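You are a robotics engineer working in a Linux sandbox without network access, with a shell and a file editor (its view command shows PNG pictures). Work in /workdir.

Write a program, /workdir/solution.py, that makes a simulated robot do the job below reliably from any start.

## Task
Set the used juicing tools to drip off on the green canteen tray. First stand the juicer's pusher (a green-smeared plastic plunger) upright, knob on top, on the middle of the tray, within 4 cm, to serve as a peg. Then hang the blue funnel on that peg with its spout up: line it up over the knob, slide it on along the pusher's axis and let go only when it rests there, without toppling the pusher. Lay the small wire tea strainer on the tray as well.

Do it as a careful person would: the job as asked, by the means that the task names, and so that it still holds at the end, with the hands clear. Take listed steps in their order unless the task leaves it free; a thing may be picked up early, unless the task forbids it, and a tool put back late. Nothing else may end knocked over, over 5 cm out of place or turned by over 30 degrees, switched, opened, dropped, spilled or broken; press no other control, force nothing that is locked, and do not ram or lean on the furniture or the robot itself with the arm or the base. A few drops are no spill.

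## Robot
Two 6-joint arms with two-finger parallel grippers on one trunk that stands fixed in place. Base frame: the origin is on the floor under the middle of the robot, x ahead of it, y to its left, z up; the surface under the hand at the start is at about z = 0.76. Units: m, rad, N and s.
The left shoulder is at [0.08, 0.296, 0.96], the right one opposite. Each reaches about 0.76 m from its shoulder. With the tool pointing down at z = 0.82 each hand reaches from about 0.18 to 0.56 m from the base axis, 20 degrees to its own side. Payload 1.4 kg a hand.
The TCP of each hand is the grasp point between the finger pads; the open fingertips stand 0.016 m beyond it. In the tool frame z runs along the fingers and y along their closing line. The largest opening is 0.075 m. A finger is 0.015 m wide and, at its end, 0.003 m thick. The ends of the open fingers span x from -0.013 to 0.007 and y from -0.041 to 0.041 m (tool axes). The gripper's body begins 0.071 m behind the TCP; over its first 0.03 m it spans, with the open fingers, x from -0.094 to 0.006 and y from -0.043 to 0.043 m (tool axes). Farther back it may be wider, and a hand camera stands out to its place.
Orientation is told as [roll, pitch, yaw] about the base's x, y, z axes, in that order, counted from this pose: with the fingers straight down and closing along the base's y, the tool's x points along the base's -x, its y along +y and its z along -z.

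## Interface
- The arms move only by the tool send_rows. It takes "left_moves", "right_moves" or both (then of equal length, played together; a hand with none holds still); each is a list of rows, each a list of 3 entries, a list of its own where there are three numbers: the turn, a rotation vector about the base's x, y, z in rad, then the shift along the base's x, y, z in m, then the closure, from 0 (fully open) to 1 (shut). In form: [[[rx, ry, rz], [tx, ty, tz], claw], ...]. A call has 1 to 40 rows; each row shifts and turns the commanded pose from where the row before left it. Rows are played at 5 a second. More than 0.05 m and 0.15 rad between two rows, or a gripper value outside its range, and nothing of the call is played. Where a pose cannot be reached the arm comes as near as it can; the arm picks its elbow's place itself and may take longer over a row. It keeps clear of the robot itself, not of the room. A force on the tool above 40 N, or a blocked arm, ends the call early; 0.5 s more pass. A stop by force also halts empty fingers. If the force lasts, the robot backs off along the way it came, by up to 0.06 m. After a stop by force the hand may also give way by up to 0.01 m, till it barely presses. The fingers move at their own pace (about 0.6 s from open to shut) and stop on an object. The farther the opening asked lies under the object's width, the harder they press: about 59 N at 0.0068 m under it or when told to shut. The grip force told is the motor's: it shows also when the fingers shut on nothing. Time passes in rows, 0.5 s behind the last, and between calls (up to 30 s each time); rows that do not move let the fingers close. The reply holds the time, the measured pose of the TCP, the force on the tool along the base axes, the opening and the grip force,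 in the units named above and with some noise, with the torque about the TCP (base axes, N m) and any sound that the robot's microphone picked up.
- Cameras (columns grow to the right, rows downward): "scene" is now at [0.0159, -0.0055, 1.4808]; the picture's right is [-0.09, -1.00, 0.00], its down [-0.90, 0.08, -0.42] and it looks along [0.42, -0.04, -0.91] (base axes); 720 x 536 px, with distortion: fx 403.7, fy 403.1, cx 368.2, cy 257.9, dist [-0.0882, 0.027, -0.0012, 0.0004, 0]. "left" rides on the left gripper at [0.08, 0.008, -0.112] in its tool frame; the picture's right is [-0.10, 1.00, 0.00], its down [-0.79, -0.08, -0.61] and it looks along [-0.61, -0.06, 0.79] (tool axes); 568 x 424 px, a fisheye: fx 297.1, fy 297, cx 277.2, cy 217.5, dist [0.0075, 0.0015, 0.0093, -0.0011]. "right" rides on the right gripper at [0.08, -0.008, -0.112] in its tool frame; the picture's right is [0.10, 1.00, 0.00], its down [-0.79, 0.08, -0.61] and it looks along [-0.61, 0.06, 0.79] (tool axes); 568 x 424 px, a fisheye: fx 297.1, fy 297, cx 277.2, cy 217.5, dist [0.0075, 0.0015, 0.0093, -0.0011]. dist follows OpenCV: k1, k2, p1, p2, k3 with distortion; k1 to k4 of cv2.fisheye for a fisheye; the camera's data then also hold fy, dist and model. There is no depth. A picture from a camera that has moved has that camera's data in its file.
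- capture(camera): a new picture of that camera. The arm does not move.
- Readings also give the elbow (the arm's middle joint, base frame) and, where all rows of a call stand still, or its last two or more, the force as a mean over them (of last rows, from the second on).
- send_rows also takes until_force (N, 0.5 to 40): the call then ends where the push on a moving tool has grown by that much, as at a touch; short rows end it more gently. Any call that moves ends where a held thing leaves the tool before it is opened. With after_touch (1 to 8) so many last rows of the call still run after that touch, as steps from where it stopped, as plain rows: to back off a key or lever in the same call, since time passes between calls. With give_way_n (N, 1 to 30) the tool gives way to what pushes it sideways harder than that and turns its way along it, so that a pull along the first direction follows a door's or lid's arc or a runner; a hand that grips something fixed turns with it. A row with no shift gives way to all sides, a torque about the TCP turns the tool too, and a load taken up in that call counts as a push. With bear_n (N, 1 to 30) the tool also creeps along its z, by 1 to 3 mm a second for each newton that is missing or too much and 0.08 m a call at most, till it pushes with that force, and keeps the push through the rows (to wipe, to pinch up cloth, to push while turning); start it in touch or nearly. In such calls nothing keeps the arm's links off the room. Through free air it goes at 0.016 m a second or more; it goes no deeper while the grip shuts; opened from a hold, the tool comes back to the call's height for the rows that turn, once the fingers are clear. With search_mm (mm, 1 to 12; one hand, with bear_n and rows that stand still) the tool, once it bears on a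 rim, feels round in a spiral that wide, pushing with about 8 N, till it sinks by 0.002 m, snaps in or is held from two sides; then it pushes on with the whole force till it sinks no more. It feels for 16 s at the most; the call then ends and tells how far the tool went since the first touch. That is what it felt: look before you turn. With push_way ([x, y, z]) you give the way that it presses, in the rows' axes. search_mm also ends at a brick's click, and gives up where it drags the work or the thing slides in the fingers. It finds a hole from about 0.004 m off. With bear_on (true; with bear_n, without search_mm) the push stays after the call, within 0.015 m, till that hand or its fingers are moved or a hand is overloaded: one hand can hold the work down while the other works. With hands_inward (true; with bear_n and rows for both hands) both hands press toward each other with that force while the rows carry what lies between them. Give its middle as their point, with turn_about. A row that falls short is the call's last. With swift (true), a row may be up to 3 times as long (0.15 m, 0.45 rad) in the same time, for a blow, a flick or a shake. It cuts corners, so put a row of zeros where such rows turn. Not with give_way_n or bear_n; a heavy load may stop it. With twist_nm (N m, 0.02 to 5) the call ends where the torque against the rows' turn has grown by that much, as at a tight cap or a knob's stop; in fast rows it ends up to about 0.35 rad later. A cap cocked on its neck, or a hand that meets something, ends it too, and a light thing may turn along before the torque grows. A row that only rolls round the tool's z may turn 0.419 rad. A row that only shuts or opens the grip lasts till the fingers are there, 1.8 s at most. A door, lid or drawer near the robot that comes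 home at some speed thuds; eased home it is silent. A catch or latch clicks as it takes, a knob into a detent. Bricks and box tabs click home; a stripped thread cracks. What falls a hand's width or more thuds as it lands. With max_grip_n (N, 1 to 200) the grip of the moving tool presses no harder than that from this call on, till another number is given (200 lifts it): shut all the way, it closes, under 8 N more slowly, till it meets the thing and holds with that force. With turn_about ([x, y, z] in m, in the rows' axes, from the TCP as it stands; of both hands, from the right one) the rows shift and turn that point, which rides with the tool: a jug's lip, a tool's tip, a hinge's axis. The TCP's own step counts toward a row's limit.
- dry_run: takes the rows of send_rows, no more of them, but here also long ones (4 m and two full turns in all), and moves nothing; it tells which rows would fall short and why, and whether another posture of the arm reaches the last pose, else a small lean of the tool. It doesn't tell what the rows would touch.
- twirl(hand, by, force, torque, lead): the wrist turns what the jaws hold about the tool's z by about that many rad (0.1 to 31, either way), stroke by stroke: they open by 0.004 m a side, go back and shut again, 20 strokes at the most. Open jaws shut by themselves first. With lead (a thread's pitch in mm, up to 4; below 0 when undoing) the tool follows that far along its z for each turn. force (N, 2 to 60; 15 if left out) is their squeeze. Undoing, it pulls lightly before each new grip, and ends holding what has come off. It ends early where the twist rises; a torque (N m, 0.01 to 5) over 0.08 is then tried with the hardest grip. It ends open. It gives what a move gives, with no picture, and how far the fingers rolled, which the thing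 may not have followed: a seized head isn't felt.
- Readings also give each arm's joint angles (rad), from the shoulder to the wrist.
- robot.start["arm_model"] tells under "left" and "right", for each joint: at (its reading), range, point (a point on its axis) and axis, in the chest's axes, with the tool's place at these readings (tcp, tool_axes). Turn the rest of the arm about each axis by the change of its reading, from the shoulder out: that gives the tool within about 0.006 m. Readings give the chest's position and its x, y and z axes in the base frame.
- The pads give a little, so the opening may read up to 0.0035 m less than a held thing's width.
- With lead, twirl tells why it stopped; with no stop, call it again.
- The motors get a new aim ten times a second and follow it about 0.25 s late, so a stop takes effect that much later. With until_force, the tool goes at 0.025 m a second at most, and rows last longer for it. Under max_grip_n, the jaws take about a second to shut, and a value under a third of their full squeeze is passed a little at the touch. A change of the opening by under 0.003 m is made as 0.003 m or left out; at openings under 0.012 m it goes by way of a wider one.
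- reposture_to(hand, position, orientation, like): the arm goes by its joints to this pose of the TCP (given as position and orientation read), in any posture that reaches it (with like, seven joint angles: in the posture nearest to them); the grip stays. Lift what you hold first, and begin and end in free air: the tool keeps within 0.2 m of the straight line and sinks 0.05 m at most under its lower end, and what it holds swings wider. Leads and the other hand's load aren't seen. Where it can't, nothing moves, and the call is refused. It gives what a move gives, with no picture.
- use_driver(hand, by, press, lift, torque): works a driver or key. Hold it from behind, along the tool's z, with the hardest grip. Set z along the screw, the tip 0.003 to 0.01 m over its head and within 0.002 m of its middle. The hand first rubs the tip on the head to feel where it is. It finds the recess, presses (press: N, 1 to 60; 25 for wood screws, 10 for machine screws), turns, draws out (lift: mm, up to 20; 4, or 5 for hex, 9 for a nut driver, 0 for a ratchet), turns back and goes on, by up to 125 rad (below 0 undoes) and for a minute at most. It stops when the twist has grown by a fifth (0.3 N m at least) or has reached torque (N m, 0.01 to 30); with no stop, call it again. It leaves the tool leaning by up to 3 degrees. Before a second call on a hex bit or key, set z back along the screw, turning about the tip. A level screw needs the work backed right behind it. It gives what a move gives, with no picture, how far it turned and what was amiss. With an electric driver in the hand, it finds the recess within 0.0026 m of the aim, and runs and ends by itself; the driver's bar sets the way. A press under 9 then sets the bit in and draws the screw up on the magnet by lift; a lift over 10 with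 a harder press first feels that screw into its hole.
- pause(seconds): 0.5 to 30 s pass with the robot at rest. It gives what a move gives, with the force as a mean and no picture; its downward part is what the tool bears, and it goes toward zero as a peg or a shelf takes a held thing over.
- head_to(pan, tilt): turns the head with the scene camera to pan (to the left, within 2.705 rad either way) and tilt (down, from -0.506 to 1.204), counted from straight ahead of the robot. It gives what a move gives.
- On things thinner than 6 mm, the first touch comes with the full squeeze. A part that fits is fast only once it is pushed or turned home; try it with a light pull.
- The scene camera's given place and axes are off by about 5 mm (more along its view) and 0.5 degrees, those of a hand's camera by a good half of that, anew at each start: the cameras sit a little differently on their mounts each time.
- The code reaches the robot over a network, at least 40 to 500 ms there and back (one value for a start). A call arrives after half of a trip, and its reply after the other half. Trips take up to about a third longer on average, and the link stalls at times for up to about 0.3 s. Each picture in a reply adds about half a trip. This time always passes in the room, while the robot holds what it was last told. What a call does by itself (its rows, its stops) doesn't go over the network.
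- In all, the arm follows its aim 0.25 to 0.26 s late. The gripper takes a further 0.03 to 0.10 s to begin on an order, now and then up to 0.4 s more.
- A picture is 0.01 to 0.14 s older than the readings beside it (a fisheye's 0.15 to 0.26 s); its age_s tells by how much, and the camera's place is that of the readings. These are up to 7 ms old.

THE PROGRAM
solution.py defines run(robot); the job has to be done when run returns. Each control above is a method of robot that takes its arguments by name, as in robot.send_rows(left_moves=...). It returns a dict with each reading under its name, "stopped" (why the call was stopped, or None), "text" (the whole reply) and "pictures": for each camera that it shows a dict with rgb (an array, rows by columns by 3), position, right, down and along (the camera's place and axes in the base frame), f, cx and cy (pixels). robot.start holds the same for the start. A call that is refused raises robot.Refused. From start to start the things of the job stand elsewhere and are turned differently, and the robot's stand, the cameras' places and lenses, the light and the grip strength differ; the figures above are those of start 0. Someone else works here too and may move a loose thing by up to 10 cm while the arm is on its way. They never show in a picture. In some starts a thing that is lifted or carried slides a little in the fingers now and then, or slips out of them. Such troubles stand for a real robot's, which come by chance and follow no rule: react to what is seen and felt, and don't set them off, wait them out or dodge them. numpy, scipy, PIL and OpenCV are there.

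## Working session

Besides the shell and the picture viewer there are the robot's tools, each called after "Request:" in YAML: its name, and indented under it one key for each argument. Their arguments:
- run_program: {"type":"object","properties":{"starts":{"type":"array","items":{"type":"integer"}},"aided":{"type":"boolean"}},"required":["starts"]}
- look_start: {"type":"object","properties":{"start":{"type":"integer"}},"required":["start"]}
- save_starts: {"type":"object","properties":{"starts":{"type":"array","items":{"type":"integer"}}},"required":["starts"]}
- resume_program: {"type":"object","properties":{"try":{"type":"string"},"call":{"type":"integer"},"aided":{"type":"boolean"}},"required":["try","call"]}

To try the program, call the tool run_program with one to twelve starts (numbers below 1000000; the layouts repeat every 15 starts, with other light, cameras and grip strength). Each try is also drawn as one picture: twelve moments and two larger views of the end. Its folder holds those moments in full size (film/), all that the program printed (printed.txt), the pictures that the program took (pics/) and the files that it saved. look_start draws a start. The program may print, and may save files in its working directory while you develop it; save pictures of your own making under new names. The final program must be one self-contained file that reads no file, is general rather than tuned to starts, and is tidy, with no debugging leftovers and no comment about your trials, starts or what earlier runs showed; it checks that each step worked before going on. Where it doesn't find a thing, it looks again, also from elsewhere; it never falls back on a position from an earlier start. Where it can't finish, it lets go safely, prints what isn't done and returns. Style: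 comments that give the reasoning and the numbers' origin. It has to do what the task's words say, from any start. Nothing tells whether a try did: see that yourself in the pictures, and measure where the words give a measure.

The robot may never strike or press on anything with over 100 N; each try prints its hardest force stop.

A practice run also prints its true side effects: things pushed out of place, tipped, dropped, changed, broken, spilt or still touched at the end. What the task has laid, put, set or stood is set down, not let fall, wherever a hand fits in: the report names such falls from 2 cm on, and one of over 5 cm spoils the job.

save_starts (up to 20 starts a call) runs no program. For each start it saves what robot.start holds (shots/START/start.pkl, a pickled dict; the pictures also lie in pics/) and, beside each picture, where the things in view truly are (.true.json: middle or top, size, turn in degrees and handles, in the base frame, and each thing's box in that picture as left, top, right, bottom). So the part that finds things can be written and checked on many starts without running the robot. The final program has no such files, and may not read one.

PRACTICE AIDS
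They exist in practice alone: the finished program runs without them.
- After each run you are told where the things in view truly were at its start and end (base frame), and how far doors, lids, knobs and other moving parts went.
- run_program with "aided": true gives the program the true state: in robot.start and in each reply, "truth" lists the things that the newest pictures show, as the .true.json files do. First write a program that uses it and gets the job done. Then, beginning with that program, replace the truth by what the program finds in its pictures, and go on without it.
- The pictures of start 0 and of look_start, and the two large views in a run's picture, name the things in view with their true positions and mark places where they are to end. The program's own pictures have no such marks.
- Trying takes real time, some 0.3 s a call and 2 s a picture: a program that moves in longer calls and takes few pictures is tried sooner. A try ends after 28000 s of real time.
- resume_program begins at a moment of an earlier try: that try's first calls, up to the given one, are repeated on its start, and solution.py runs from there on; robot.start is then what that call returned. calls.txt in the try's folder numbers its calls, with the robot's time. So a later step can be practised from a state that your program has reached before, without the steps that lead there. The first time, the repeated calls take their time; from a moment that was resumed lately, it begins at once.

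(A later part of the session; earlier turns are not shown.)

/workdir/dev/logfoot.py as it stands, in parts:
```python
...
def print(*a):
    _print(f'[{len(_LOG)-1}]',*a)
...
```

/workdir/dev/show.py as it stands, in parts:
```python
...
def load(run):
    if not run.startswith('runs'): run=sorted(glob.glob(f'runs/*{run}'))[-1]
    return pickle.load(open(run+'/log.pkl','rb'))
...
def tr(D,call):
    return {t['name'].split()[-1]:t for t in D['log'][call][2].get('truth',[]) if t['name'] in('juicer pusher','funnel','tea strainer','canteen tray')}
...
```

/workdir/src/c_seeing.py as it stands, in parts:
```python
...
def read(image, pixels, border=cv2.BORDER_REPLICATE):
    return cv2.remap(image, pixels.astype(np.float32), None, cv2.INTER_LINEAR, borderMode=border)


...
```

```bash
cd /workdir; cat dev/show.py; cat dev/hist.py; python3 dev/show.py runs/008_start28 ev 100 260
```

```text
"""show.py RUN [ev] [fits i j ...]: events, errors against the truth, overlays"""
import pickle,sys,glob
exec(open('dev/t1.py').read().split("if __name__")[0])
from PIL import Image
np.set_printoptions(suppress=True,linewidth=200)
def load(run):
    if not run.startswith('runs'): run=sorted(glob.glob(f'runs/*{run}'))[-1]
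    return pickle.load(open(run+'/log.pkl','rb'))
def pic(D,call,name=None):
    P=D['log'][call][2]['pictures']; k=name or list(P)[0]; return k,dict(P[k],rgb=cv2.imdecode(P[k]['rgb'],1))
def overlay(D,v,sc=1):
    k,p=pic(D,v['call']); im=cv2.resize(p['rgb'],None,fx=sc,fy=sc,interpolation=cv2.INTER_CUBIC)
    for n,px in v['out'].items():
        for q in (px+.5)*sc:
            if 0<=q[0]<im.shape[1] and 0<=q[1]<im.shape[0]: im[int(q[1]),int(q[0])]=(255,0,0)
    if k!='scene': im=im[::-1,::-1].copy()
    else: im=im[int(40*sc):int(464*sc),int(60*sc):int(628*sc)].copy()
    cv2.putText(im,f"{v['call']} {k} "+' '.join(f'{n[0]}{s}' for n,s in v['sup'].items()),(40,15),0,.5,(255,255,0))
    return im
def sheet(ims,cols=3,out='dev/m.png'):
    ims=ims+[ims[0]*0]*(-len(ims)%cols)
    Image.fromarray(np.vstack([np.hstack(ims[i:i+cols]) for i in range(0,len(ims),cols)])).save(out)
def tr(D,call):
    return {t['name'].split()[-1]:t for t in D['log'][call][2].get('truth',[]) if t['name'] in('juicer pusher','funnel','tea strainer','canteen tray')}
if __name__=='__main__':
    D=load(sys.argv[1]); a=sys.argv[2:]
    if not a or a[0]=='ev':
        lo,hi=(int(a[1]),int(a[2])) if len(a)>2 else (0,9999)
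        rows=[(c,1,t) for c,t in D['ev']]
        for i,f in enumerate(D['fits']):
            T=truthposes(D['log'][f['call']][2].get('truth',[]))
            rows.append((f['call'],0,f"FIT{i} {f['tag']} "+' '.join(f"{n[0]}{(1e3*(p[:3,3]-T[n][:3,3])).round(0).astype(int).tolist()}" for n,p in f['things'].items() if n in T)+' sup '+' | '.join(' '.join(f'{n[0]}{s}' for n,s in v['sup'].items() if s) for v in f['views'])))
        for c,_,t in sorted(rows,key=lambda r:r[:2]):
            if lo<=c<=hi:
                if t.startswith('lower'): t+=' '+' '.join(f"{n[0]}{x['centre']}{x['tilt']}" for n,x in tr(D,c).items() if n in('pusher','funnel') and x['centre'][1]<.05)
                print(c,t)
    else:
        sheet([overlay(D,v) for i in a[1:] for v in D['fits'][int(i)]['views']])
"""hist.py RUN lo hi: per call readings and truth"""
exec(open('dev/show.py').read().split("if __name__=='__main__':\n    D=load")[0])
D=load(sys.argv[1])
for i in range(int(sys.argv[2]),int(sys.argv[3])+1):
    n,kw,r=D['log'][i]
    if n=='capture': print(i,'cap',kw['camera']); continue
    side='left' if 'left_moves' in kw else 'right'; rows=kw.get(side+'_moves',[])
    T=tr(D,i); P=np.array(r[side+'_position']); k=min((k for k in T if k!='tray'),key=lambda k:norm(T[k]['centre']-P+[0,0,.04]),default=None)
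    print(i,r['t'],side[0],len(rows),'d',(np.sum([x[1] for x in rows],0)*1e3).round(1),'r',(np.sum([x[0] for x in rows],0)/DEG).round(1),'pos',(P*1e3).round(1),'F',r[side+'_ft_force'],'w',r[side+'_grip_width'],k and f"{k[0]}{T[k]['centre']} {T[k]['tilt']}",r['stopped'] or '')
113 lowered -4.2 after 12 p[0.441, -0.145, 0.837]1 f[0.432, -0.143, 0.914]2
117 FIT16 follow funnel t[-7, 0, 0] f[-2, -3, 0] p[-7, -2, 0] s[-5, -1, 0] sup t0.95 f0.65 p0.22 | t0.92 f0.91 p0.4 s0.78 | t0.99 f0.97 p0.72 s0.58
117 in hand 0.55 1 width 0.0165 slid [ -3.  -3.   0.  34. -43.  -0.]
117 rests True [ 5.5 -2.3 -3.1 -0.9 -1.   0.1]
120 route [[0.25, 0.35, 1.07]] 0.017
125 FIT17 survey f[-3, -2, 5] p[-6, -1, 0] s[-3, 0, 0] sup t0.98 f0.79 p0.38 s0.81 | t0.96 f0.94 p0.94 s0.65 | t0.99 f0.56 p0.88 s0.58
125 evidence funnel [ 0.436 -0.148  0.851] 0 1.47
125 evidence pusher [ 0.434 -0.147  0.764] 0 0.95
125 evidence strainer [0.295 0.162 0.76 ] 0 1.15
125 plan left 0.029 0.032 lean 10 head -90
125 route [[0.257, 0.33, 1.097], [0.247, 0.289, 1.028], [0.297, 0.239, 0.858]] 0.019
128 FIT18 watch strainer f[-3, -2, 5] p[-6, -1, 0] s[-8, -1, 0] sup t1.0 s0.83
128 match 0.57
130 FIT19 watch strainer f[-3, -2, 5] p[-6, -1, 0] s[-7, -5, 0] sup t0.98 s0.75
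130 match 0.54
132 FIT20 watch strainer f[-3, -2, 5] p[-6, -1, 0] s[-7, -7, 0] sup t1.0 s0.71
132 match 0.55
137 FIT21 watch strainer f[-3, -2, 5] p[-6, -1, 0] s[-4, -8, 0] sup t1.0 s0.66
137 match 0.43
143 width 0.0169
146 in hand 0.65 1 width 0.0169 slid [  0.  -1.   3.  13. -28. -20.]
146 place 0.032 [0.03  0.135 0.004 0.    0.    2.88 ]
146 route [[0.292, 0.224, 0.825], [0.351, 0.063, 0.855], [0.401, 0.013, 0.825]] 0.03
151 route [[0.25, 0.35, 1.07]] 0.028
156 FIT22 survey f[-3, -3, 5] p[-7, -2, 0] s[-5, -1, 2] sup t0.99 f0.82 p0.35 s0.93 | t0.93 f0.68 p0.92 s0.6 | t0.96 f0.55 p0.93 s0.65
156 evidence funnel [ 0.437 -0.148  0.851] 0 1.49
156 evidence pusher [ 0.434 -0.147  0.764] 0 0.91
156 evidence strainer [0.346 0.123 0.76 ] 0 1.36
156 evidence strainer [0.792 0.206 0.76 ] 0 0.56
156 evidence strainer [ 0.264 -0.051  0.76 ] 0 0.34
156 evidence strainer [0.799 0.593 0.76 ] 0 0.03
156 evidence strainer [0.234 0.211 0.76 ] 0 0.96
156 plan left 0.044 0.032 lean 10 head -49
156 route [[0.246, 0.35, 1.077], [0.247, 0.231, 0.928], [0.297, 0.181, 0.858]] 0.028
159 FIT23 watch strainer f[-3, -3, 5] p[-7, -2, 0] s[-7, -6, 2] sup t0.75 s0.74
159 match 0.45
162 FIT24 watch strainer f[-3, -3, 5] p[-7, -2, 0] s[-7, -3, 2] sup t0.4 s0.83
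162 match 0.5
164 FIT25 watch strainer f[-3, -3, 5] p[-7, -2, 0] s[-7, -1, 2] sup t0.15 s0.75
164 match 0.55
170 FIT26 watch strainer f[-3, -3, 5] p[-7, -2, 0] s[-7, -1, 2] sup s0.81
170 match 0.59
171 width 0.0169
174 in hand 0.48 1 width 0.0167 slid [ 2. -0. -9. 14. 24.  4.]
174 place 0.017 [0.075 0.105 0.004 0.    0.    2.618]
174 route [[0.299, 0.173, 0.826], [0.4, 0.049, 0.844], [0.45, -0.001, 0.814]] 0.029
178 FIT27 follow strainer t[-9, 27, 0] f[-10, 27, 5] p[-14, 29, 0] s[-18, -4, 44] sup t0.11 f0.17 p0.12 s0.7 | t0.36 f0.09 p0.25 s0.27 | t0.97 f0.19 p0.4 s0.18
178 in hand 0.58 1 width 0.0167 slid [ 1.  0.  0. 20.  4. -7.]
183 FIT28 follow strainer t[-6, 25, 0] f[-10, 27, 5] p[-14, 29, 0] s[-23, -1, 60] sup t0.18 f0.14 p0.19 s0.68 | t0.67 f0.16 p0.1 s0.2 | t0.94 f0.09 p0.48 s0.15
183 in hand 0.58 1 width 0.0167 slid [  0.  -0.   0.   7. -11.  -4.]
196 lowered 12.3 after 7 p[0.448, -0.175, 0.837]0 f[0.437, -0.172, 0.913]4
200 FIT29 follow strainer t[-6, 25, 0] f[-10, 27, 5] p[-14, 29, 0] s[-28, -10, -4] sup t0.34 f0.04 p0.11 s1.0 | t0.69 f0.12 p0.12 s0.14 | t0.94 f0.1 p0.48 s0.14
200 in hand 0.83 1 width 0.0167 slid [ -2.  -3.  15.  -3. -50. -10.]
200 rests True [-10.9  -2.5 -11.3  -3.2   1.8   0.7]
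200 again the strainer does not come to rest in its place
209 FIT30 follow strainer t[-6, 24, 0] f[-10, 25, 5] p[-13, 27, 0] s[-22, -7, 0] sup t0.45 f0.1 p0.12 s0.99 | t0.67 f0.13 p0.2 s0.24 | t0.95 f0.11 p0.45 s0.06
209 in hand 0.84 1 width 0.0167 slid [-0.  0. -0. -5. -4.  3.]
218 FIT31 follow strainer t[-6, 24, 0] f[-10, 25, 5] p[-13, 27, 0] s[-20, -5, -1] sup t0.39 f0.1 p0.14 s1.0 | t0.66 f0.1 p0.22 s0.17 | t0.96 f0.07 p0.57 s0.07
218 in hand 0.84 1 width 0.0167 slid [-0. -0. -0. 13. -0. -2.]
233 lowered -2.4 after 9 p[0.447, -0.173, 0.837]0 f[0.437, -0.17, 0.913]4
237 FIT32 follow strainer t[-6, 24, 0] f[-10, 25, 6] p[-13, 27, 0] s[-11, 0, 12] sup t0.14 f0.23 p0.11 s0.98 | t0.64 f0.12 p0.32 s0.6 | t0.95 f0.12 p0.52 s0.22
237 in hand 0.79 1 width 0.0167 slid [  1.   0.  -0. -19.  66.   4.]
237 rests True [-4.3 11.   2.5 -0.5  4.  -2.1]
240 route [[0.403, 0.065, 0.904], [0.25, 0.35, 1.07], [0.25, 0.35, 1.07]] 0.019
245 FIT33 survey f[-3, 14, 6] p[-6, 18, 0] sup t0.94 f0.91 p0.35 | t0.95 f0.77 p0.96 | t0.96 f0.62 p0.87
245 evidence funnel [ 0.443 -0.152  0.851] 0 1.36
245 evidence pusher [ 0.442 -0.149  0.764] 0 0.65
245 evidence strainer [ 0.517 -0.012  0.764] 0 0.62
245 evidence strainer [ 0.23  -0.039  0.76 ] 0 0.55
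245 evidence strainer [0.713 0.242 0.76 ] 0 0.23
245 evidence strainer [ 0.522 -0.014  0.76 ] 0 0.58
245 evidence strainer [ 0.262 -0.402  0.76 ] 0 0.5
245 evidence strainer [0.224 0.568 0.76 ] 0 0.24
246 route [[0.22, 0.33, 1.02]] 0.023
248 route [[0.25, -0.25, 1.06]] 0.027
253 FIT34 survey f[-3, 14, 6] p[-6, 18, 0] s[-2, 12, 3] sup t0.99 f0.38 p0.12 s0.22 | t0.88 f0.38 p0.72 s0.1 | t0.98 f0.25 p0.42 s0.65
253 evidence strainer [ 0.521 -0.022  0.76 ] 0 1.1
253 evidence strainer [ 0.241 -0.109  0.76 ] 0 0.76
253 evidence strainer [ 0.234 -0.147  0.76 ] 0 0.65
253 evidence strainer [ 0.265 -0.386  0.76 ] 0 0.63
253 evidence strainer [0.757 0.261 0.76 ] 0 0.71
```

View /workdir/runs/008_start28/film.png

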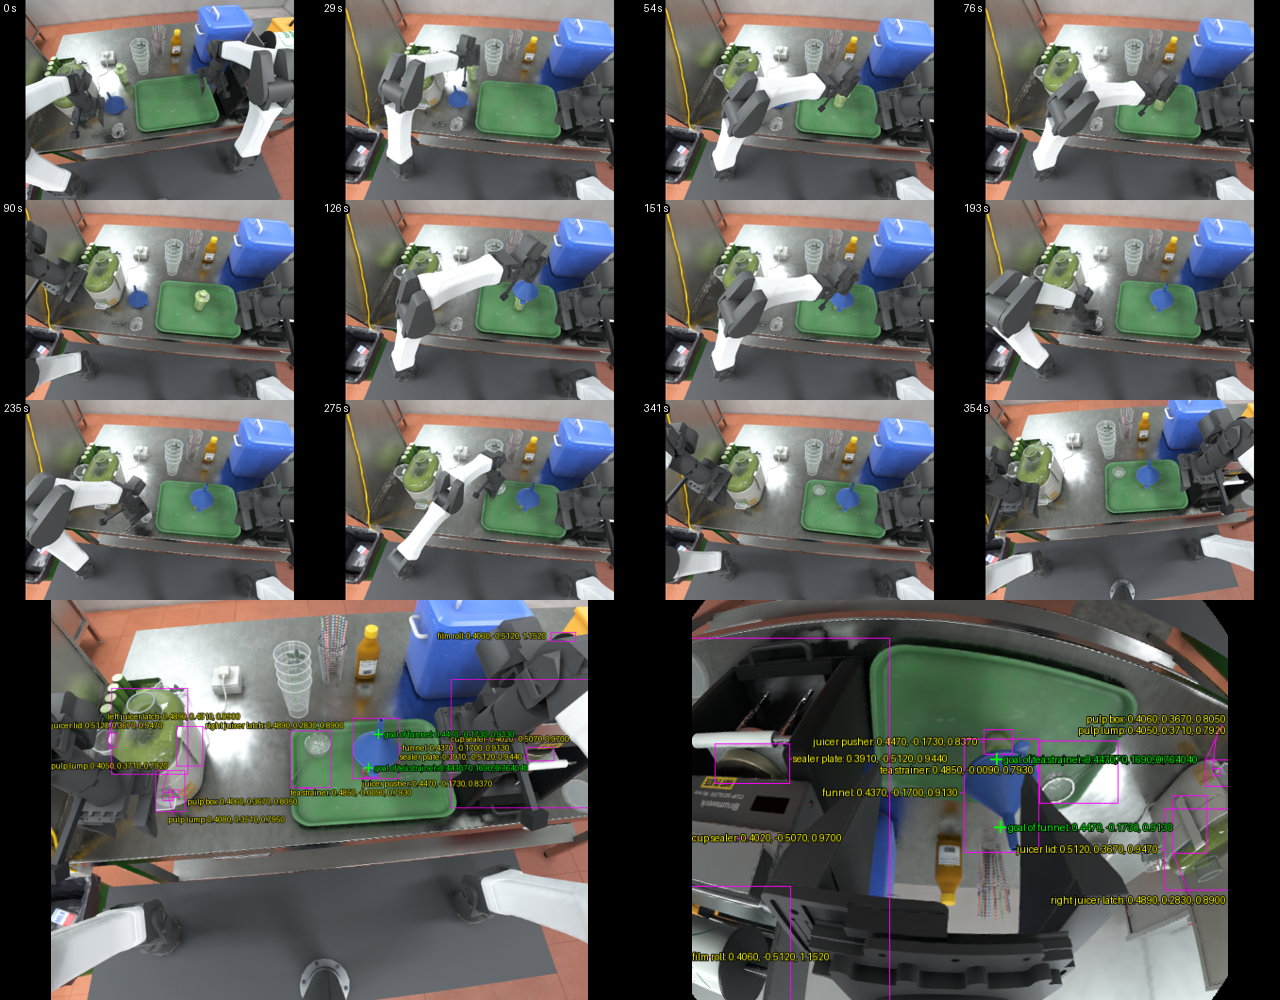

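```bash
cd /workdir; python3 dev/hist.py runs/008_start28 143 240 | cut -c1-230; python3 - <<'E'
import sys; sys.argv=['x']
exec(open('dev/show.py').read().split("if __name__=='__main__':\n    D=load")[0])
D=load('runs/008_start28')
last=None
for i in range(140,253):
    T=tr(D,i)
    if 'tray' in T:
        c=T['tray']['centre']
        if c!=last: print(i,c,D['log'][i][0]); last=c
E
```

```text
143 201.8 l 3 d [0. 0. 0.] r [0. 0. 0.] pos [300.1 229.6 785.7] F [-0.8, -0.7, 0.9] w 0.0169 s[0.3, 0.21, 0.784] 0 
144 203.9 l 7 d [ 0.  0. 42.] r [0. 0. 0.] pos [295.  232.1 821.8] F [0.8, 0.0, -2.5] w 0.0169 s[0.295, 0.212, 0.819] 2 
145 205.2 l 3 d [ 5.2 -2.5  5.8] r [-0.5 -1.4 -0. ] pos [300.6 230.6 828.3] F [0.8, -0.9, -2.8] w 0.0169 s[0.3, 0.212, 0.826] 1 
146 cap left
147 209.7 l 20 d [  93.5 -204.7    3.3] r [ 0.9  2.3 70.5] pos [335.9 120.1 856.6] F [0.0, -0.1, 0.2] w 0.0 s[0.321, 0.159, 0.784] 3 stopped in row 11 (left hand): the held thing left the tool; the commanded pose is now the measur
148 211.0 l 3 d [0. 0. 0.] r [0. 0. 0.] pos [335.9 120.1 856.5] F [-0.6, 0.6, 0.7] w 0.0 s[0.321, 0.159, 0.784] 3 
149 212.6 l 3 d [0. 0. 0.] r [0. 0. 0.] pos [335.9 120.1 856.6] F [-0.5, -0.6, -0.3] w 0.0447 s[0.321, 0.159, 0.784] 3 
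150 214.8 l 8 d [-4.5  4.1 50. ] r [0. 0. 0.] pos [328.8 125.6 900.3] F [0.7, 0.5, -2.5] w 0.0447 s[0.321, 0.159, 0.784] 3 
151 216.0 r 0 d 0.0 r 0.0 pos [ 241.3 -240.4 1069.2] F [0.2, -0.3, -0.4] w 0.075 f[0.43, -0.142, 0.914] 3 
152 219.7 l 15 d [-84.6 236.8 165.4] r [ -5.  -10.1  11.7] pos [ 246.1  360.2 1069.5] F [0.2, -0.8, -1.2] w 0.0447 s[0.321, 0.159, 0.784] 3 
153 221.2 l 3 d [0. 0. 0.] r [0. 0. 0.] pos [ 246.1  359.8 1070.2] F [-2.0, -0.6, -3.4] w 0.0747 s[0.321, 0.159, 0.784] 3 
154 cap scene
155 cap left
156 cap right
157 231.3 l 15 d [  53.8 -170.5 -220.4] r [  5.3   8.2 -22.3] pos [296.8 191.9 850.5] F [-2.6, 2.0, 0.5] w 0.0747 s[0.321, 0.159, 0.784] 3 
158 232.8 l 3 d [0. 0. 0.] r [0. 0. 0.] pos [297.5 191.5 850.9] F [-1.9, 1.7, 0.2] w 0.0447 s[0.321, 0.159, 0.784] 3 
159 cap left
160 234.9 l 5 d [  2.5 -15.6 -20.5] r [-1.8 -1.4  0.2] pos [305.5 175.1 833.2] F [0.2, 0.6, 2.3] w 0.0447 s[0.321, 0.159, 0.784] 3 
161 236.2 l 3 d [-6.1  0.8 -3. ] r [-0.2  0.4 -0.2] pos [296.8 175.9 826.9] F [3.0, -1.1, 0.3] w 0.0447 s[0.321, 0.159, 0.784] 3 
162 cap left
163 238.3 l 5 d [  6.7  -5.3 -22.7] r [0.4 0.7 0. ] pos [301.7 172.6 804.6] F [-2.4, 1.5, 0.5] w 0.0447 s[0.321, 0.159, 0.784] 3 
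164 cap left
165 240.2 l 4 d [  1.8  -2.8 -15.7] r [-0.4 -1.4 -0. ] pos [307.7 166.7 792.3] F [-0.1, 0.5, 1.8] w 0.0447 s[0.321, 0.159, 0.784] 3 
166 241.5 l 3 d [-4.8  3.  -3.4] r [0.5 0.4 0.1] pos [301.4 169.9 787.1] F [0.4, 1.1, 2.5] w 0.0447 s[0.321, 0.159, 0.784] 3 
167 242.8 l 3 d [ 1.5 -0.2  1.7] r [ 0.2 -0.1  0.1] pos [301.7 170.4 787.2] F [-2.1, 1.9, 0.9] w 0.0447 s[0.321, 0.159, 0.784] 3 
168 244.1 l 3 d [ 1.2 -0.7  1.6] r [ 0. -0.  0.] pos [301.8 170.2 787.9] F [-1.8, 1.9, 0.6] w 0.0447 s[0.321, 0.159, 0.784] 3 
169 245.4 l 3 d [ 1.1 -0.6  0.9] r [-0.  -0.1  0.1] pos [302.7 169.5 789.5] F [-2.1, 1.8, -0.3] w 0.0447 s[0.321, 0.159, 0.784] 3 
170 cap left
171 247.3 l 3 d [0. 0. 0.] r [0. 0. 0.] pos [303.  169.7 789.6] F [-1.4, 0.8, 0.4] w 0.0169 s[0.321, 0.158, 0.784] 3 
172 249.4 l 7 d [ 0.  0. 42.] r [0. 0. 0.] pos [299.9 171.3 826.3] F [0.9, 0.8, -2.9] w 0.0167 s[0.317, 0.16, 0.803] 22 
173 250.8 l 3 d [ 3.2 -1.7  5.2] r [-0.6 -0.9  0. ] pos [303.  169.9 831.7] F [-0.4, 0.4, -2.5] w 0.0167 s[0.321, 0.158, 0.809] 22 
174 cap left
175 255.3 l 14 d [ 146.1 -170.1  -12.1] r [-1.   0.3 17.5] pos [454.5   0.6 827.6] F [-4.5, 5.9, -1.3] w 0.0167 s[0.479, -0.002, 0.804] 20 
176 cap left
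177 cap scene
178 cap right
179 258.6 l 6 d [14.8 -7.6  6.2] r [-6.3  3.9 -0.5] pos [467.2 -10.8 833.9] F [-6.6, 4.4, -0.7] w 0.0167 s[0.489, -0.018, 0.81] 22 
180 259.9 l 3 d [ 3.2  5.9 -0.9] r [-0.1 -0.3 -0.5] pos [470.3  -5.7 830.8] F [1.8, -0.9, 0.6] w 0.0167 s[0.492, -0.013, 0.807] 22 
181 cap left
182 cap scene
183 cap right
184 263.2 l 6 d [  4.2   1.6 -21.6] r [-1.6  8.1  1.5] pos [483.9  -9.8 829. ] F [-0.5, 0.4, 4.5] w 0.0167 s[0.503, -0.018, 0.806] 26 
185 264.9 l 5 d [ -8.4   6.7 -21.3] r [2.1 2.8 0.4] pos [478.   -9.2 816. ] F [0.8, 0.0, 6.7] w 0.0167 s[0.498, -0.017, 0.798] 18 
186 266.2 l 3 d [-1.9  5.9 -9. ] r [1.7 0.7 0.5] pos [476.1  -8.  808.2] F [-1.4, 0.2, 6.6] w 0.0167 s[0.496, -0.015, 0.794] 14 
187 267.5 l 3 d [ 0.8  4.2 -1.4] r [ 1.1 -0.2  0.3] pos [475.4  -7.5 805.7] F [0.0, -1.4, 6.2] w 0.0167 s[0.495, -0.015, 0.792] 12 
188 268.8 l 3 d [1.6 3.6 1. ] r [ 0.8 -0.3  0.4] pos [475.9  -5.8 805.4] F [-4.5, 0.9, 5.0] w 0.0167 s[0.496, -0.013, 0.792] 11 
189 270.1 l 3 d [1.  1.9 1.3] r [ 0.1 -0.1 -0. ] pos [475.8  -5.4 805.4] F [-6.4, 1.6, 4.6] w 0.0167 s[0.496, -0.013, 0.792] 11 
190 271.4 l 3 d [ 0.   0.  -9.7] r [0. 0. 0.] pos [476.3  -5.8 803.4] F [-1.3, -0.9, 7.9] w 0.0167 s[0.496, -0.013, 0.791] 10 
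191 272.7 l 3 d [ 0.  0. -2.] r [0. 0. 0.] pos [476.5  -5.9 803.2] F [3.4, -4.5, 9.0] w 0.0167 s[0.496, -0.013, 0.791] 10 
192 274.0 l 3 d [ 0.  0. -2.] r [0. 0. 0.] pos [476.5  -6.  803. ] F [0.5, -4.6, 10.1] w 0.0167 s[0.496, -0.013, 0.791] 10 
193 275.3 l 3 d [ 0.  0. -2.] r [0. 0. 0.] pos [476.4  -6.2 802.7] F [1.5, -2.9, 9.6] w 0.0167 s[0.496, -0.013, 0.791] 10 
194 276.6 l 3 d [ 0.  0. -2.] r [0. 0. 0.] pos [476.5  -6.2 802.5] F [0.8, -3.3, 11.4] w 0.0167 s[0.496, -0.013, 0.791] 10 
195 277.8 l 3 d [ 0.  0. -2.] r [0. 0. 0.] pos [476.6  -6.3 802.2] F [0.3, -3.2, 10.1] w 0.0167 s[0.496, -0.013, 0.791] 10 
196 279.1 l 3 d [ 0.  0. -2.] r [0. 0. 0.] pos [476.4  -6.6 802. ] F [2.8, -4.0, 12.2] w 0.0167 s[0.496, -0.013, 0.79] 10 
197 280.5 l 3 d [0. 0. 6.] r [0. 0. 0.] pos [476.1  -6.4 802.1] F [-5.8, 1.1, 8.3] w 0.0167 s[0.496, -0.013, 0.79] 10 
198 cap left
199 cap scene
200 cap right
201 283.8 l 7 d [-3.9  2.4 45.5] r [0. 0. 0.] pos [464.7   2.  808.1] F [3.7, -4.6, -0.4] w 0.0167 s[0.485, -0.005, 0.792] 11 
202 285.9 l 7 d [ 3.8 -3.8 36.7] r [-2.1 -2.7 -0.8] pos [466.1  17.7 837.4] F [7.1, -5.0, -0.3] w 0.0167 s[0.486, 0.012, 0.821] 8 
203 287.9 l 6 d [  0.5 -19.7   7.7] r [-4.4 -0.7 -0.2] pos [468.6   2.6 844.8] F [1.6, -0.4, -1.9] w 0.0167 s[0.49, -0.001, 0.829] 9 
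204 289.4 l 4 d [-1.5 -3.8  0.9] r [-0.5  0.1  0.2] pos [467.   -1.  845.6] F [2.4, -0.7, -0.2] w 0.0167 s[0.488, -0.004, 0.83] 10 
205 290.9 l 4 d [ 0.3 -0.2  0.1] r [-0.1 -0.   0.2] pos [467.3  -1.4 847. ] F [-2.3, 1.6, -1.3] w 0.0167 s[0.489, -0.005, 0.832] 10 
206 292.4 l 4 d [ 0.1  0.3 -1.2] r [ 0.   0.1 -0.1] pos [467.4  -1.3 847.1] F [-2.4, 2.2, -2.6] w 0.0167 s[0.489, -0.005, 0.832] 10 
207 cap left
208 cap scene
209 cap right
210 295.6 l 6 d [-5.   5.1 -4.5] r [ 6.  -2.7 -4.4] pos [462.2   1.2 844. ] F [-0.6, 1.3, -0.8] w 0.0167 s[0.483, -0.002, 0.829] 5 
211 297.3 l 5 d [-1.2 -0.6 -1. ] r [ 0.9 -0.4 -0.6] pos [462.9   0.2 847.4] F [2.4, -1.3, 0.5] w 0.0167 s[0.484, -0.003, 0.832] 4 
212 299.0 l 5 d [-1.5 -0.5 -3.8] r [0.2 0.5 0.1] pos [460.7   1.2 840.6] F [4.9, -3.2, 0.2] w 0.0167 s[0.482, -0.002, 0.825] 5 
213 300.7 l 5 d [-0.6 -0.6  2.3] r [-0.1  0.   0.1] pos [459.3  -0.1 840.5] F [1.9, -0.6, 0.3] w 0.0167 s[0.481, -0.004, 0.825] 5 
214 302.4 l 5 d [0.8 0.6 2.2] r [-0.2 -0.1  0.2] pos [459.1   1.2 842.2] F [-2.5, 2.2, -1.2] w 0.0167 s[0.48, -0.003, 0.827] 5 
215 304.1 l 5 d [ 1.1 -0.7  0.5] r [-0.3 -0.2  0.2] pos [460.5  -0.6 845.5] F [-4.4, 2.4, -1.6] w 0.0167 s[0.482, -0.004, 0.83] 5 
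216 cap left
217 cap scene
218 cap right
219 307.1 l 5 d [  6.2  -0.8 -19.5] r [-1.1  0.5 -0.1] pos [466.5  -2.9 832.3] F [-7.2, 4.8, -0.5] w 0.0167 s[0.486, -0.009, 0.818] 5 
220 308.6 l 4 d [ 0.2  1.6 -5.6] r [ 0.1  0.4 -0.4] pos [467.4  -1.9 825.5] F [-4.5, 2.2, -0.8] w 0.0167 s[0.487, -0.008, 0.811] 5 
221 310.2 l 4 d [-1.5  1.   1. ] r [ 0.1  0.4 -0. ] pos [467.4  -1.4 825.8] F [-0.5, 0.0, 0.5] w 0.0167 s[0.487, -0.007, 0.811] 5 
222 311.7 l 4 d [-1.   0.4  0.6] r [ 0.3  0.  -0.1] pos [465.1  -0.7 826.4] F [-3.8, 2.8, -1.1] w 0.0167 s[0.485, -0.006, 0.812] 6 
223 313.2 l 4 d [ 1.9 -0.8  0. ] r [-0.1 -0.5  0.1] pos [467.2  -1.1 824.9] F [-1.5, 0.7, -0.3] w 0.0167 s[0.487, -0.007, 0.81] 5 
224 314.7 l 4 d [-0.2 -0.5  1.6] r [-0.1 -0.   0.1] pos [468.2  -2.1 828. ] F [2.7, -1.7, 0.3] w 0.0167 s[0.488, -0.007, 0.813] 5 
225 316.2 l 4 d [  0.    0.  -10.5] r [0. 0. 0.] pos [467.7  -2.1 815.9] F [2.8, -2.2, 0.0] w 0.0167 s[0.488, -0.007, 0.801] 5 
226 317.5 l 3 d [ 0.  0. -2.] r [0. 0. 0.] pos [466.8  -1.2 813.7] F [8.1, -4.8, 1.1] w 0.0167 s[0.487, -0.006, 0.799] 6 
227 318.8 l 3 d [ 0.  0. -2.] r [0. 0. 0.] pos [466.8  -1.1 813.5] F [8.4, -5.3, 2.0] w 0.0167 s[0.486, -0.006, 0.798] 6 
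228 320.1 l 3 d [ 0.  0. -2.] r [0. 0. 0.] pos [466.8  -1.3 812.6] F [9.3, -6.2, 1.9] w 0.0167 s[0.487, -0.006, 0.797] 6 
229 321.4 l 3 d [ 0.  0. -2.] r [0. 0. 0.] pos [467.1  -1.5 810.8] F [9.2, -5.4, 3.4] w 0.0167 s[0.487, -0.007, 0.795] 8 
230 322.7 l 3 d [ 0.  0. -2.] r [0. 0. 0.] pos [467.   -1.7 809.4] F [7.8, -5.3, 2.9] w 0.0167 s[0.487, -0.007, 0.793] 9 
231 324.0 l 3 d [ 0.  0. -2.] r [0. 0. 0.] pos [467.2  -1.3 809.2] F [2.8, -2.0, 2.9] w 0.0167 s[0.487, -0.007, 0.793] 9 
232 325.3 l 3 d [ 0.  0. -2.] r [0. 0. 0.] pos [467.   -1.6 809.1] F [7.1, -4.7, 4.3] w 0.0167 s[0.487, -0.007, 0.793] 9 
233 326.6 l 3 d [ 0.  0. -2.] r [0. 0. 0.] pos [467.   -1.7 809. ] F [9.1, -6.8, 5.8] w 0.0167 s[0.487, -0.007, 0.793] 9 
234 327.9 l 3 d [0. 0. 3.] r [0. 0. 0.] pos [466.9  -1.7 809.1] F [5.2, -3.9, 2.7] w 0.0167 s[0.487, -0.007, 0.793] 9 
235 cap left
236 cap scene
237 cap right
238 330.6 l 3 d [0. 0. 0.] r [0. 0. 0.] pos [466.3  -1.  802.9] F [3.4, -1.6, 0.7] w 0.0447 s[0.485, -0.009, 0.793] 8 
239 332.9 l 8 d [-5.1  6.6 50. ] r [0. 0. 0.] pos [458.8   5.5 841.1] F [0.2, 0.1, -2.0] w 0.0447 s[0.485, -0.009, 0.793] 8 
240 334.1 r 0 d 0.0 r 0.0 pos [ 241.4 -240.4 1069.3] F [-1.0, 0.0, 0.0] w 0.075 f[0.437, -0.17, 0.913] 4 
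147 [0.44, -0.14, 0.771] send_rows
175 [0.447, -0.17, 0.771] send_rows
201 [0.447, -0.169, 0.771] send_rows
```

```bash
cd /workdir; python3 dev/show.py runs/008_start37 ev 112 200; python3 dev/hist.py runs/008_start37 125 190 | cut -c1-200 | grep -v cap
```

```text
115 FIT17 survey t[-3, 2, 0] f[2, 3, 4] p[-1, 0, 0] s[-3, 0, 0] sup t0.91 f0.71 p0.4 s0.8 | t0.94 f0.68 p0.77 s0.8 | t0.9 f0.78 p0.52 s0.53
115 evidence funnel [ 0.39  -0.191  0.851] 0 1.48
115 evidence pusher [ 0.388 -0.19   0.764] 0 0.83
115 evidence strainer [0.249 0.115 0.76 ] 0 1.15
115 plan left 0.034 0.028 lean 10 head -90
115 route [[0.267, 0.339, 1.089], [0.197, 0.24, 0.928], [0.247, 0.19, 0.858]] 0.024
118 FIT18 watch strainer f[2, 3, 4] p[-1, 0, 0] s[-3, -5, 0] sup t0.91 s0.73
118 match 0.53
121 FIT19 watch strainer f[2, 3, 4] p[-1, 0, 0] s[-5, -6, 0] sup t0.96 s0.77
121 match 0.58
123 FIT20 watch strainer f[2, 3, 4] p[-1, 0, 0] s[-7, -8, 0] sup t1.0 s0.74
123 match 0.6
127 FIT21 watch strainer t[-3, 2, 0] f[2, 3, 4] p[-1, 0, 0] s[-5, -11, 0] sup t0.98 s0.64
127 match 0.55
132 width 0.0169
138 route [[0.241, 0.227, 0.992], [0.25, 0.35, 1.07], [0.25, 0.35, 1.07]] 0.028
143 FIT22 survey t[-4, 1, 0] f[1, 2, 4] p[-1, -2, 0] s[-3, -1, 2] sup t0.9 f0.71 p0.35 s0.67 | t0.92 f0.82 p0.69 s0.77 | t0.92 f0.77 p0.55 s0.44
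143 evidence funnel [ 0.389 -0.192  0.851] 0 1.47
143 evidence pusher [ 0.389 -0.191  0.764] 0 0.76
143 evidence strainer [0.25  0.142 0.76 ] 0 1.18
143 evidence strainer [0.747 0.208 0.76 ] 0 0.58
143 evidence strainer [ 0.226 -0.094  0.76 ] 0 0.49
143 evidence strainer [0.702 0.39  0.76 ] 0 0.27
143 evidence strainer [ 0.213 -0.485  0.76 ] 0 0.45
143 plan left 0.021 0.028 lean 10 head -90
143 route [[0.248, 0.353, 1.08], [0.198, 0.265, 0.928], [0.248, 0.215, 0.858]] 0.006
146 FIT23 watch strainer f[1, 2, 4] p[-1, -2, 0] s[-4, -3, 2] sup t1.0 s0.86
146 match 0.57
148 FIT24 watch strainer f[1, 2, 4] p[-1, -2, 0] s[-4, -5, 2] sup t0.86 s0.76
148 match 0.54
150 FIT25 watch strainer f[1, 2, 4] p[-1, -2, 0] s[-5, -7, 2] sup t0.88 s0.73
150 match 0.57
152 FIT26 watch strainer f[1, 2, 4] p[-1, -2, 0] s[-4, -10, 2] sup t0.85 s0.74
152 match 0.61
156 width 0.0169
158 in hand 0.67 1 width 0.0169 slid [ -1.   0.   3.   1. -11. -18.]
158 place 0.027 [0.015 0.135 0.004 0.    0.    2.88 ]
158 route [[0.245, 0.195, 0.824], [0.339, 0.012, 0.856], [0.339, -0.038, 0.826]] 0.029
162 FIT27 follow strainer t[-3, 1, 0] f[1, 2, 4] p[-1, -2, 0] s[-9, -12, 42] sup t0.36 f0.03 p0.26 s0.56 | t0.84 f0.71 p0.38 | t0.97 f0.29 p0.59 s0.15
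162 in hand 0.38 1 width 0.0167 slid [  5.   1.  -4.   6. 220. -13.]
168 FIT28 follow strainer t[-3, 0, 0] f[1, 2, 4] p[-1, -2, 0] s[-4, -8, 43] sup t0.54 f0.17 p0.16 s0.65 | t0.81 f0.71 p0.38 | t0.97 f0.19 p0.55 s0.09
168 in hand 0.54 1 width 0.0167 slid [ -2.  -1.  -2.  20. -39.  11.]
181 lowered 7.4 after 7 p[0.389, -0.192, 0.837]0 f[0.39, -0.183, 0.914]3
185 FIT29 follow strainer t[-3, 0, 0] f[1, 2, 4] p[-1, -2, 0] s[-7, -17, 7] sup t0.48 f0.05 p0.13 s0.97 | t0.8 f0.71 p0.38 s0.22 | t0.97 f0.2 p0.5 s0.22
185 in hand 0.77 1 width 0.0167 slid [ -1.  -1.  14. -60.   1.  34.]
185 rests True [  0.1 -11.1   2.4  -6.3   1.3  -2.9]
188 route [[0.266, 0.039, 0.888], [0.25, 0.3, 1.07], [0.25, 0.35, 1.07]] 0.02
193 FIT30 survey t[-3, -2, 0] f[0, -1, 4] p[-1, -4, 0] s[-4, -3, 3] sup t0.92 f0.72 p0.22 s0.39 | t0.97 f0.7 p0.79 s0.65 | t0.91 f0.83 p0.55 s0.35
193 evidence funnel [ 0.389 -0.192  0.851] 0 1.52
193 evidence pusher [ 0.388 -0.189  0.764] 0 0.78
193 evidence strainer [ 0.403 -0.057  0.764] 0 1.47
125 216.4 l 3 d [ 1.4  0.2 -0.6] r [ 0.6 -0.4  0.2] pos [246.3 175.1 783.2] F [-1.9, 1.6, 1.9] w 0.0448 s[0.25, 0.16, 0.784] 0 
126 217.9 l 3 d [ 2.7 -1.8  2.1] r [-0.5 -0.5 -0.2] pos [248.7 173.3 784.7] F [0.9, 0.6, 0.0] w 0.0448 s[0.25, 0.16, 0.784] 0 
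128 220.3 l 3 d [0.5 0.7 5. ] r [-0.   0.2 -0.2] pos [247.4 174.8 787. ] F [-0.5, 0.4, -3.1] w 0.0448 s[0.25, 0.16, 0.784] 0 
129 222.0 l 3 d [ 1.8 -1.7  2.7] r [-0.3 -0.2 -0. ] pos [251.  172.4 791.5] F [0.6, -0.5, -1.8] w 0.0448 s[0.25, 0.16, 0.784] 0 
130 223.5 l 3 d [-1.9  0.8 -1.7] r [ 0.   0.3 -0. ] pos [251.  172.3 791.4] F [0.2, -0.9, -0.1] w 0.0448 s[0.25, 0.16, 0.784] 0 
131 225.1 l 3 d [-1.9  0.9 -1.6] r [ 0.1  0.3 -0. ] pos [250.3 172.7 790.3] F [-1.2, 0.4, 1.0] w 0.0448 s[0.25, 0.16, 0.784] 0 
132 227.3 l 3 d [0. 0. 0.] r [0. 0. 0.] pos [250.4 172.6 790.3] F [-0.4, -0.9, 1.2] w 0.0169 s[0.251, 0.16, 0.784] 0 
133 229.7 l 7 d [ 0.  0. 42.] r [0. 0. 0.] pos [246.6 176.  827.7] F [0.2, -0.1, -2.2] w 0.0169 s[0.246, 0.163, 0.821] 1 
134 231.3 l 3 d [ 3.9 -3.5  4.5] r [-0.7 -0.9  0.1] pos [250.8 172.1 832.8] F [1.6, 0.3, -1.2] w 0.0 s[0.251, 0.186, 0.784] 1 stopped in row 3 (left hand): the held thing left the tool; the commanded 
135 232.9 l 3 d [0. 0. 0.] r [0. 0. 0.] pos [250.7 172.4 832.6] F [-0.1, 0.7, -0.2] w 0.0 s[0.252, 0.186, 0.784] 3 
136 234.9 l 3 d [0. 0. 0.] r [0. 0. 0.] pos [250.9 172.6 832.6] F [0.3, -1.3, -0.3] w 0.0454 s[0.252, 0.186, 0.784] 3 
137 237.5 l 8 d [-0.5  7.2 50. ] r [0. 0. 0.] pos [247.8 181.3 879.1] F [-0.1, 0.2, -1.5] w 0.0454 s[0.252, 0.186, 0.784] 3 
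138 239.0 r 0 d 0.0 r 0.0 pos [ 241.8 -241.7 1073.5] F [0.9, -0.8, -0.9] w 0.075 f[0.39, -0.183, 0.914] 3 
139 244.6 l 21 d [ -2.  179.3 193.4] r [-8.4 -5.4 62.8] pos [ 247.9  359.5 1074.4] F [-0.7, -1.3, -2.0] w 0.0454 s[0.252, 0.186, 0.784] 3 
140 246.3 l 3 d [0. 0. 0.] r [0. 0. 0.] pos [ 247.9  360.1 1074.7] F [-0.8, -1.1, -1.6] w 0.075 s[0.252, 0.186, 0.784] 3 
144 258.6 l 19 d [   5.3 -139.7 -223.1] r [  9.6   5.3 -62.7] pos [253.7 219.  854.4] F [0.2, 1.5, 1.4] w 0.075 s[0.252, 0.186, 0.784] 3 
145 260.4 l 3 d [0. 0. 0.] r [0. 0. 0.] pos [252.8 218.8 853. ] F [1.1, 1.8, 0.5] w 0.045 s[0.252, 0.186, 0.784] 3 
147 263.4 l 5 d [  0.4  -8.8 -23.7] r [0.8 0.3 0.9] pos [254.6 209.8 831.4] F [0.0, 1.4, 2.4] w 0.045 s[0.252, 0.186, 0.784] 3 
149 266.2 l 5 d [ -1.2  -2.6 -25.5] r [-0.6  1.4 -0.6] pos [254.  207.8 806.5] F [-0.1, 0.5, 1.5] w 0.045 s[0.252, 0.186, 0.784] 3 
151 269.1 l 5 d [ -1.7  -5.4 -20.3] r [-0.3 -0.3  0.4] pos [252.3 202.8 785.5] F [-0.1, 1.2, 2.4] w 0.045 s[0.252, 0.186, 0.784] 3 
153 271.6 l 3 d [-0.4 -1.6  3.1] r [-0.   0.1 -0.2] pos [250.1 202.2 785.6] F [1.6, 0.2, -1.0] w 0.045 s[0.252, 0.186, 0.784] 3 
154 273.1 l 3 d [ 1.8 -1.8  3. ] r [-0.3 -0.3 -0.2] pos [250.  201.  787.5] F [1.1, 0.3, -2.4] w 0.045 s[0.252, 0.186, 0.784] 3 
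155 274.8 l 3 d [ 1.9 -0.6  1.1] r [-0.1 -0.1  0.1] pos [251.4 200.3 788.9] F [-0.5, 1.7, -2.1] w 0.045 s[0.252, 0.186, 0.784] 3 
156 276.7 l 3 d [0. 0. 0.] r [0. 0. 0.] pos [252.2 199.6 789.7] F [2.3, -1.3, 0.3] w 0.0169 s[0.252, 0.186, 0.784] 2 
157 279.1 l 7 d [ 0.  0. 42.] r [0. 0. 0.] pos [251.3 200.2 829.8] F [-0.6, -0.5, -1.9] w 0.0169 s[0.251, 0.186, 0.824] 2 
159 285.3 l 19 d [  81.9 -228.4    5. ] r [ 0.7  0.7 72.7] pos [337.7 -26.9 844.1] F [-2.1, 4.2, 2.1] w 0.0167 s[0.359, -0.015, 0.816] 33 
163 290.8 l 10 d [-1.  -9.1 -6.2] r [-10.6 -14.6   0.4] pos [334.7 -36.8 827.4] F [3.2, -3.8, -0.7] w 0.0167 s[0.361, -0.028, 0.8] 16 
164 292.6 l 4 d [-2.3  3.7  9.6] r [-0.9 -1.2  0.1] pos [331.1 -32.2 834.1] F [3.2, -2.8, -1.2] w 0.0167 s[0.358, -0.024, 0.807] 16 
165 294.2 l 3 d [ 1.2 -0.7  2.8] r [-0.4 -0.6  0.1] pos [332.5 -33.6 837.9] F [2.5, -3.4, -0.8] w 0.0167 s[0.359, -0.026, 0.81] 15 
169 298.8 l 5 d [  4.   -4.7 -19.8] r [-3.2  3.8 -0.2] pos [335.5 -40.5 826.7] F [-3.1, 2.1, 0.9] w 0.0167 s[0.36, -0.035, 0.8] 18 
170 300.4 l 3 d [ 1.3  2.9 -8.8] r [0.5 1.2 0.1] pos [339.5 -42.5 826.3] F [-2.7, 1.7, 3.2] w 0.0167 s[0.364, -0.038, 0.8] 18 
171 302.2 l 4 d [-2.6  5.1 -8.4] r [1.2 0.9 0.1] pos [339.6 -43.  822.2] F [-4.2, 2.4, 3.9] w 0.0167 s[0.365, -0.038, 0.797] 16 
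172 303.8 l 3 d [-2.7  5.6 -4.3] r [1.3 0.6 0.2] pos [339.3 -42.8 821.4] F [-1.4, -0.5, 5.5] w 0.0167 s[0.365, -0.038, 0.797] 16 
173 305.4 l 3 d [-2.4  5.4 -3.5] r [1.2 0.6 0.1] pos [338.6 -41.7 818.1] F [-1.2, 0.6, 4.5] w 0.0167 s[0.364, -0.037, 0.795] 14 
174 307.0 l 3 d [-1.6  4.2 -0.2] r [0.9 0.3 0.3] pos [338.7 -41.3 818.1] F [-0.8, -1.8, 4.5] w 0.0167 s[0.364, -0.037, 0.795] 14 
175 308.8 l 4 d [  0.    0.  -12.9] r [0. 0. 0.] pos [337.8 -40.2 809.3] F [-1.0, -0.2, 6.8] w 0.0167 s[0.363, -0.035, 0.789] 10 
176 310.4 l 3 d [ 0.  0. -2.] r [0. 0. 0.] pos [338.1 -40.4 807.7] F [-2.4, 0.6, 6.3] w 0.0167 s[0.363, -0.035, 0.788] 9 
177 311.9 l 3 d [ 0.  0. -2.] r [0. 0. 0.] pos [338.2 -40.5 807.5] F [-1.9, -0.7, 7.1] w 0.0167 s[0.363, -0.035, 0.788] 9 
178 313.6 l 3 d [ 0.  0. -2.] r [0. 0. 0.] pos [338.6 -40.5 807. ] F [-1.9, -0.5, 9.0] w 0.0167 s[0.364, -0.035, 0.788] 9 
179 315.1 l 3 d [ 0.  0. -2.] r [0. 0. 0.] pos [338.7 -40.5 806.9] F [-2.5, 0.6, 10.3] w 0.0167 s[0.364, -0.035, 0.788] 9 
180 316.7 l 3 d [ 0.  0. -2.] r [0. 0. 0.] pos [338.8 -40.6 806.7] F [-2.3, 0.4, 11.8] w 0.0167 s[0.364, -0.035, 0.788] 9 
181 318.3 l 3 d [ 0.  0. -2.] r [0. 0. 0.] pos [338.9 -40.7 806.6] F [-3.0, 1.3, 11.9] w 0.0167 s[0.364, -0.035, 0.788] 9 
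182 319.9 l 3 d [0. 0. 6.] r [0. 0. 0.] pos [339.4 -40.9 807. ] F [-2.3, 0.1, 10.0] w 0.0167 s[0.365, -0.035, 0.788] 9 
186 324.0 l 3 d [0. 0. 0.] r [0. 0. 0.] pos [333.4 -30.6 792.3] F [-1.3, -0.7, 4.4] w 0.0445 s[0.365, -0.037, 0.788] 3 
187 326.6 l 8 d [-13.7   7.2  50. ] r [0. 0. 0.] pos [315.9 -10.9 825.4] F [2.7, -2.3, -1.2] w 0.0448 s[0.364, -0.034, 0.788] 3 
188 328.1 r 0 d 0.0 r 0.0 pos [ 241.7 -241.7 1073.5] F [0.5, 0.0, 0.0] w 0.075 f[0.39, -0.181, 0.914] 3 
189 333.7 l 21 d [-67.3 360.9 247.2] r [ 2.  -0.8 -8.5] pos [ 247.3  351.  1075.5] F [-2.3, -1.5, -2.5] w 0.0448 s[0.364, -0.034, 0.788] 3 
190 335.4 l 3 d [0. 0. 0.] r [0. 0. 0.] pos [ 247.3  351.7 1075.6] F [-0.5, -1.3, -1.7] w 0.0746 s[0.364, -0.034, 0.788] 3 
```

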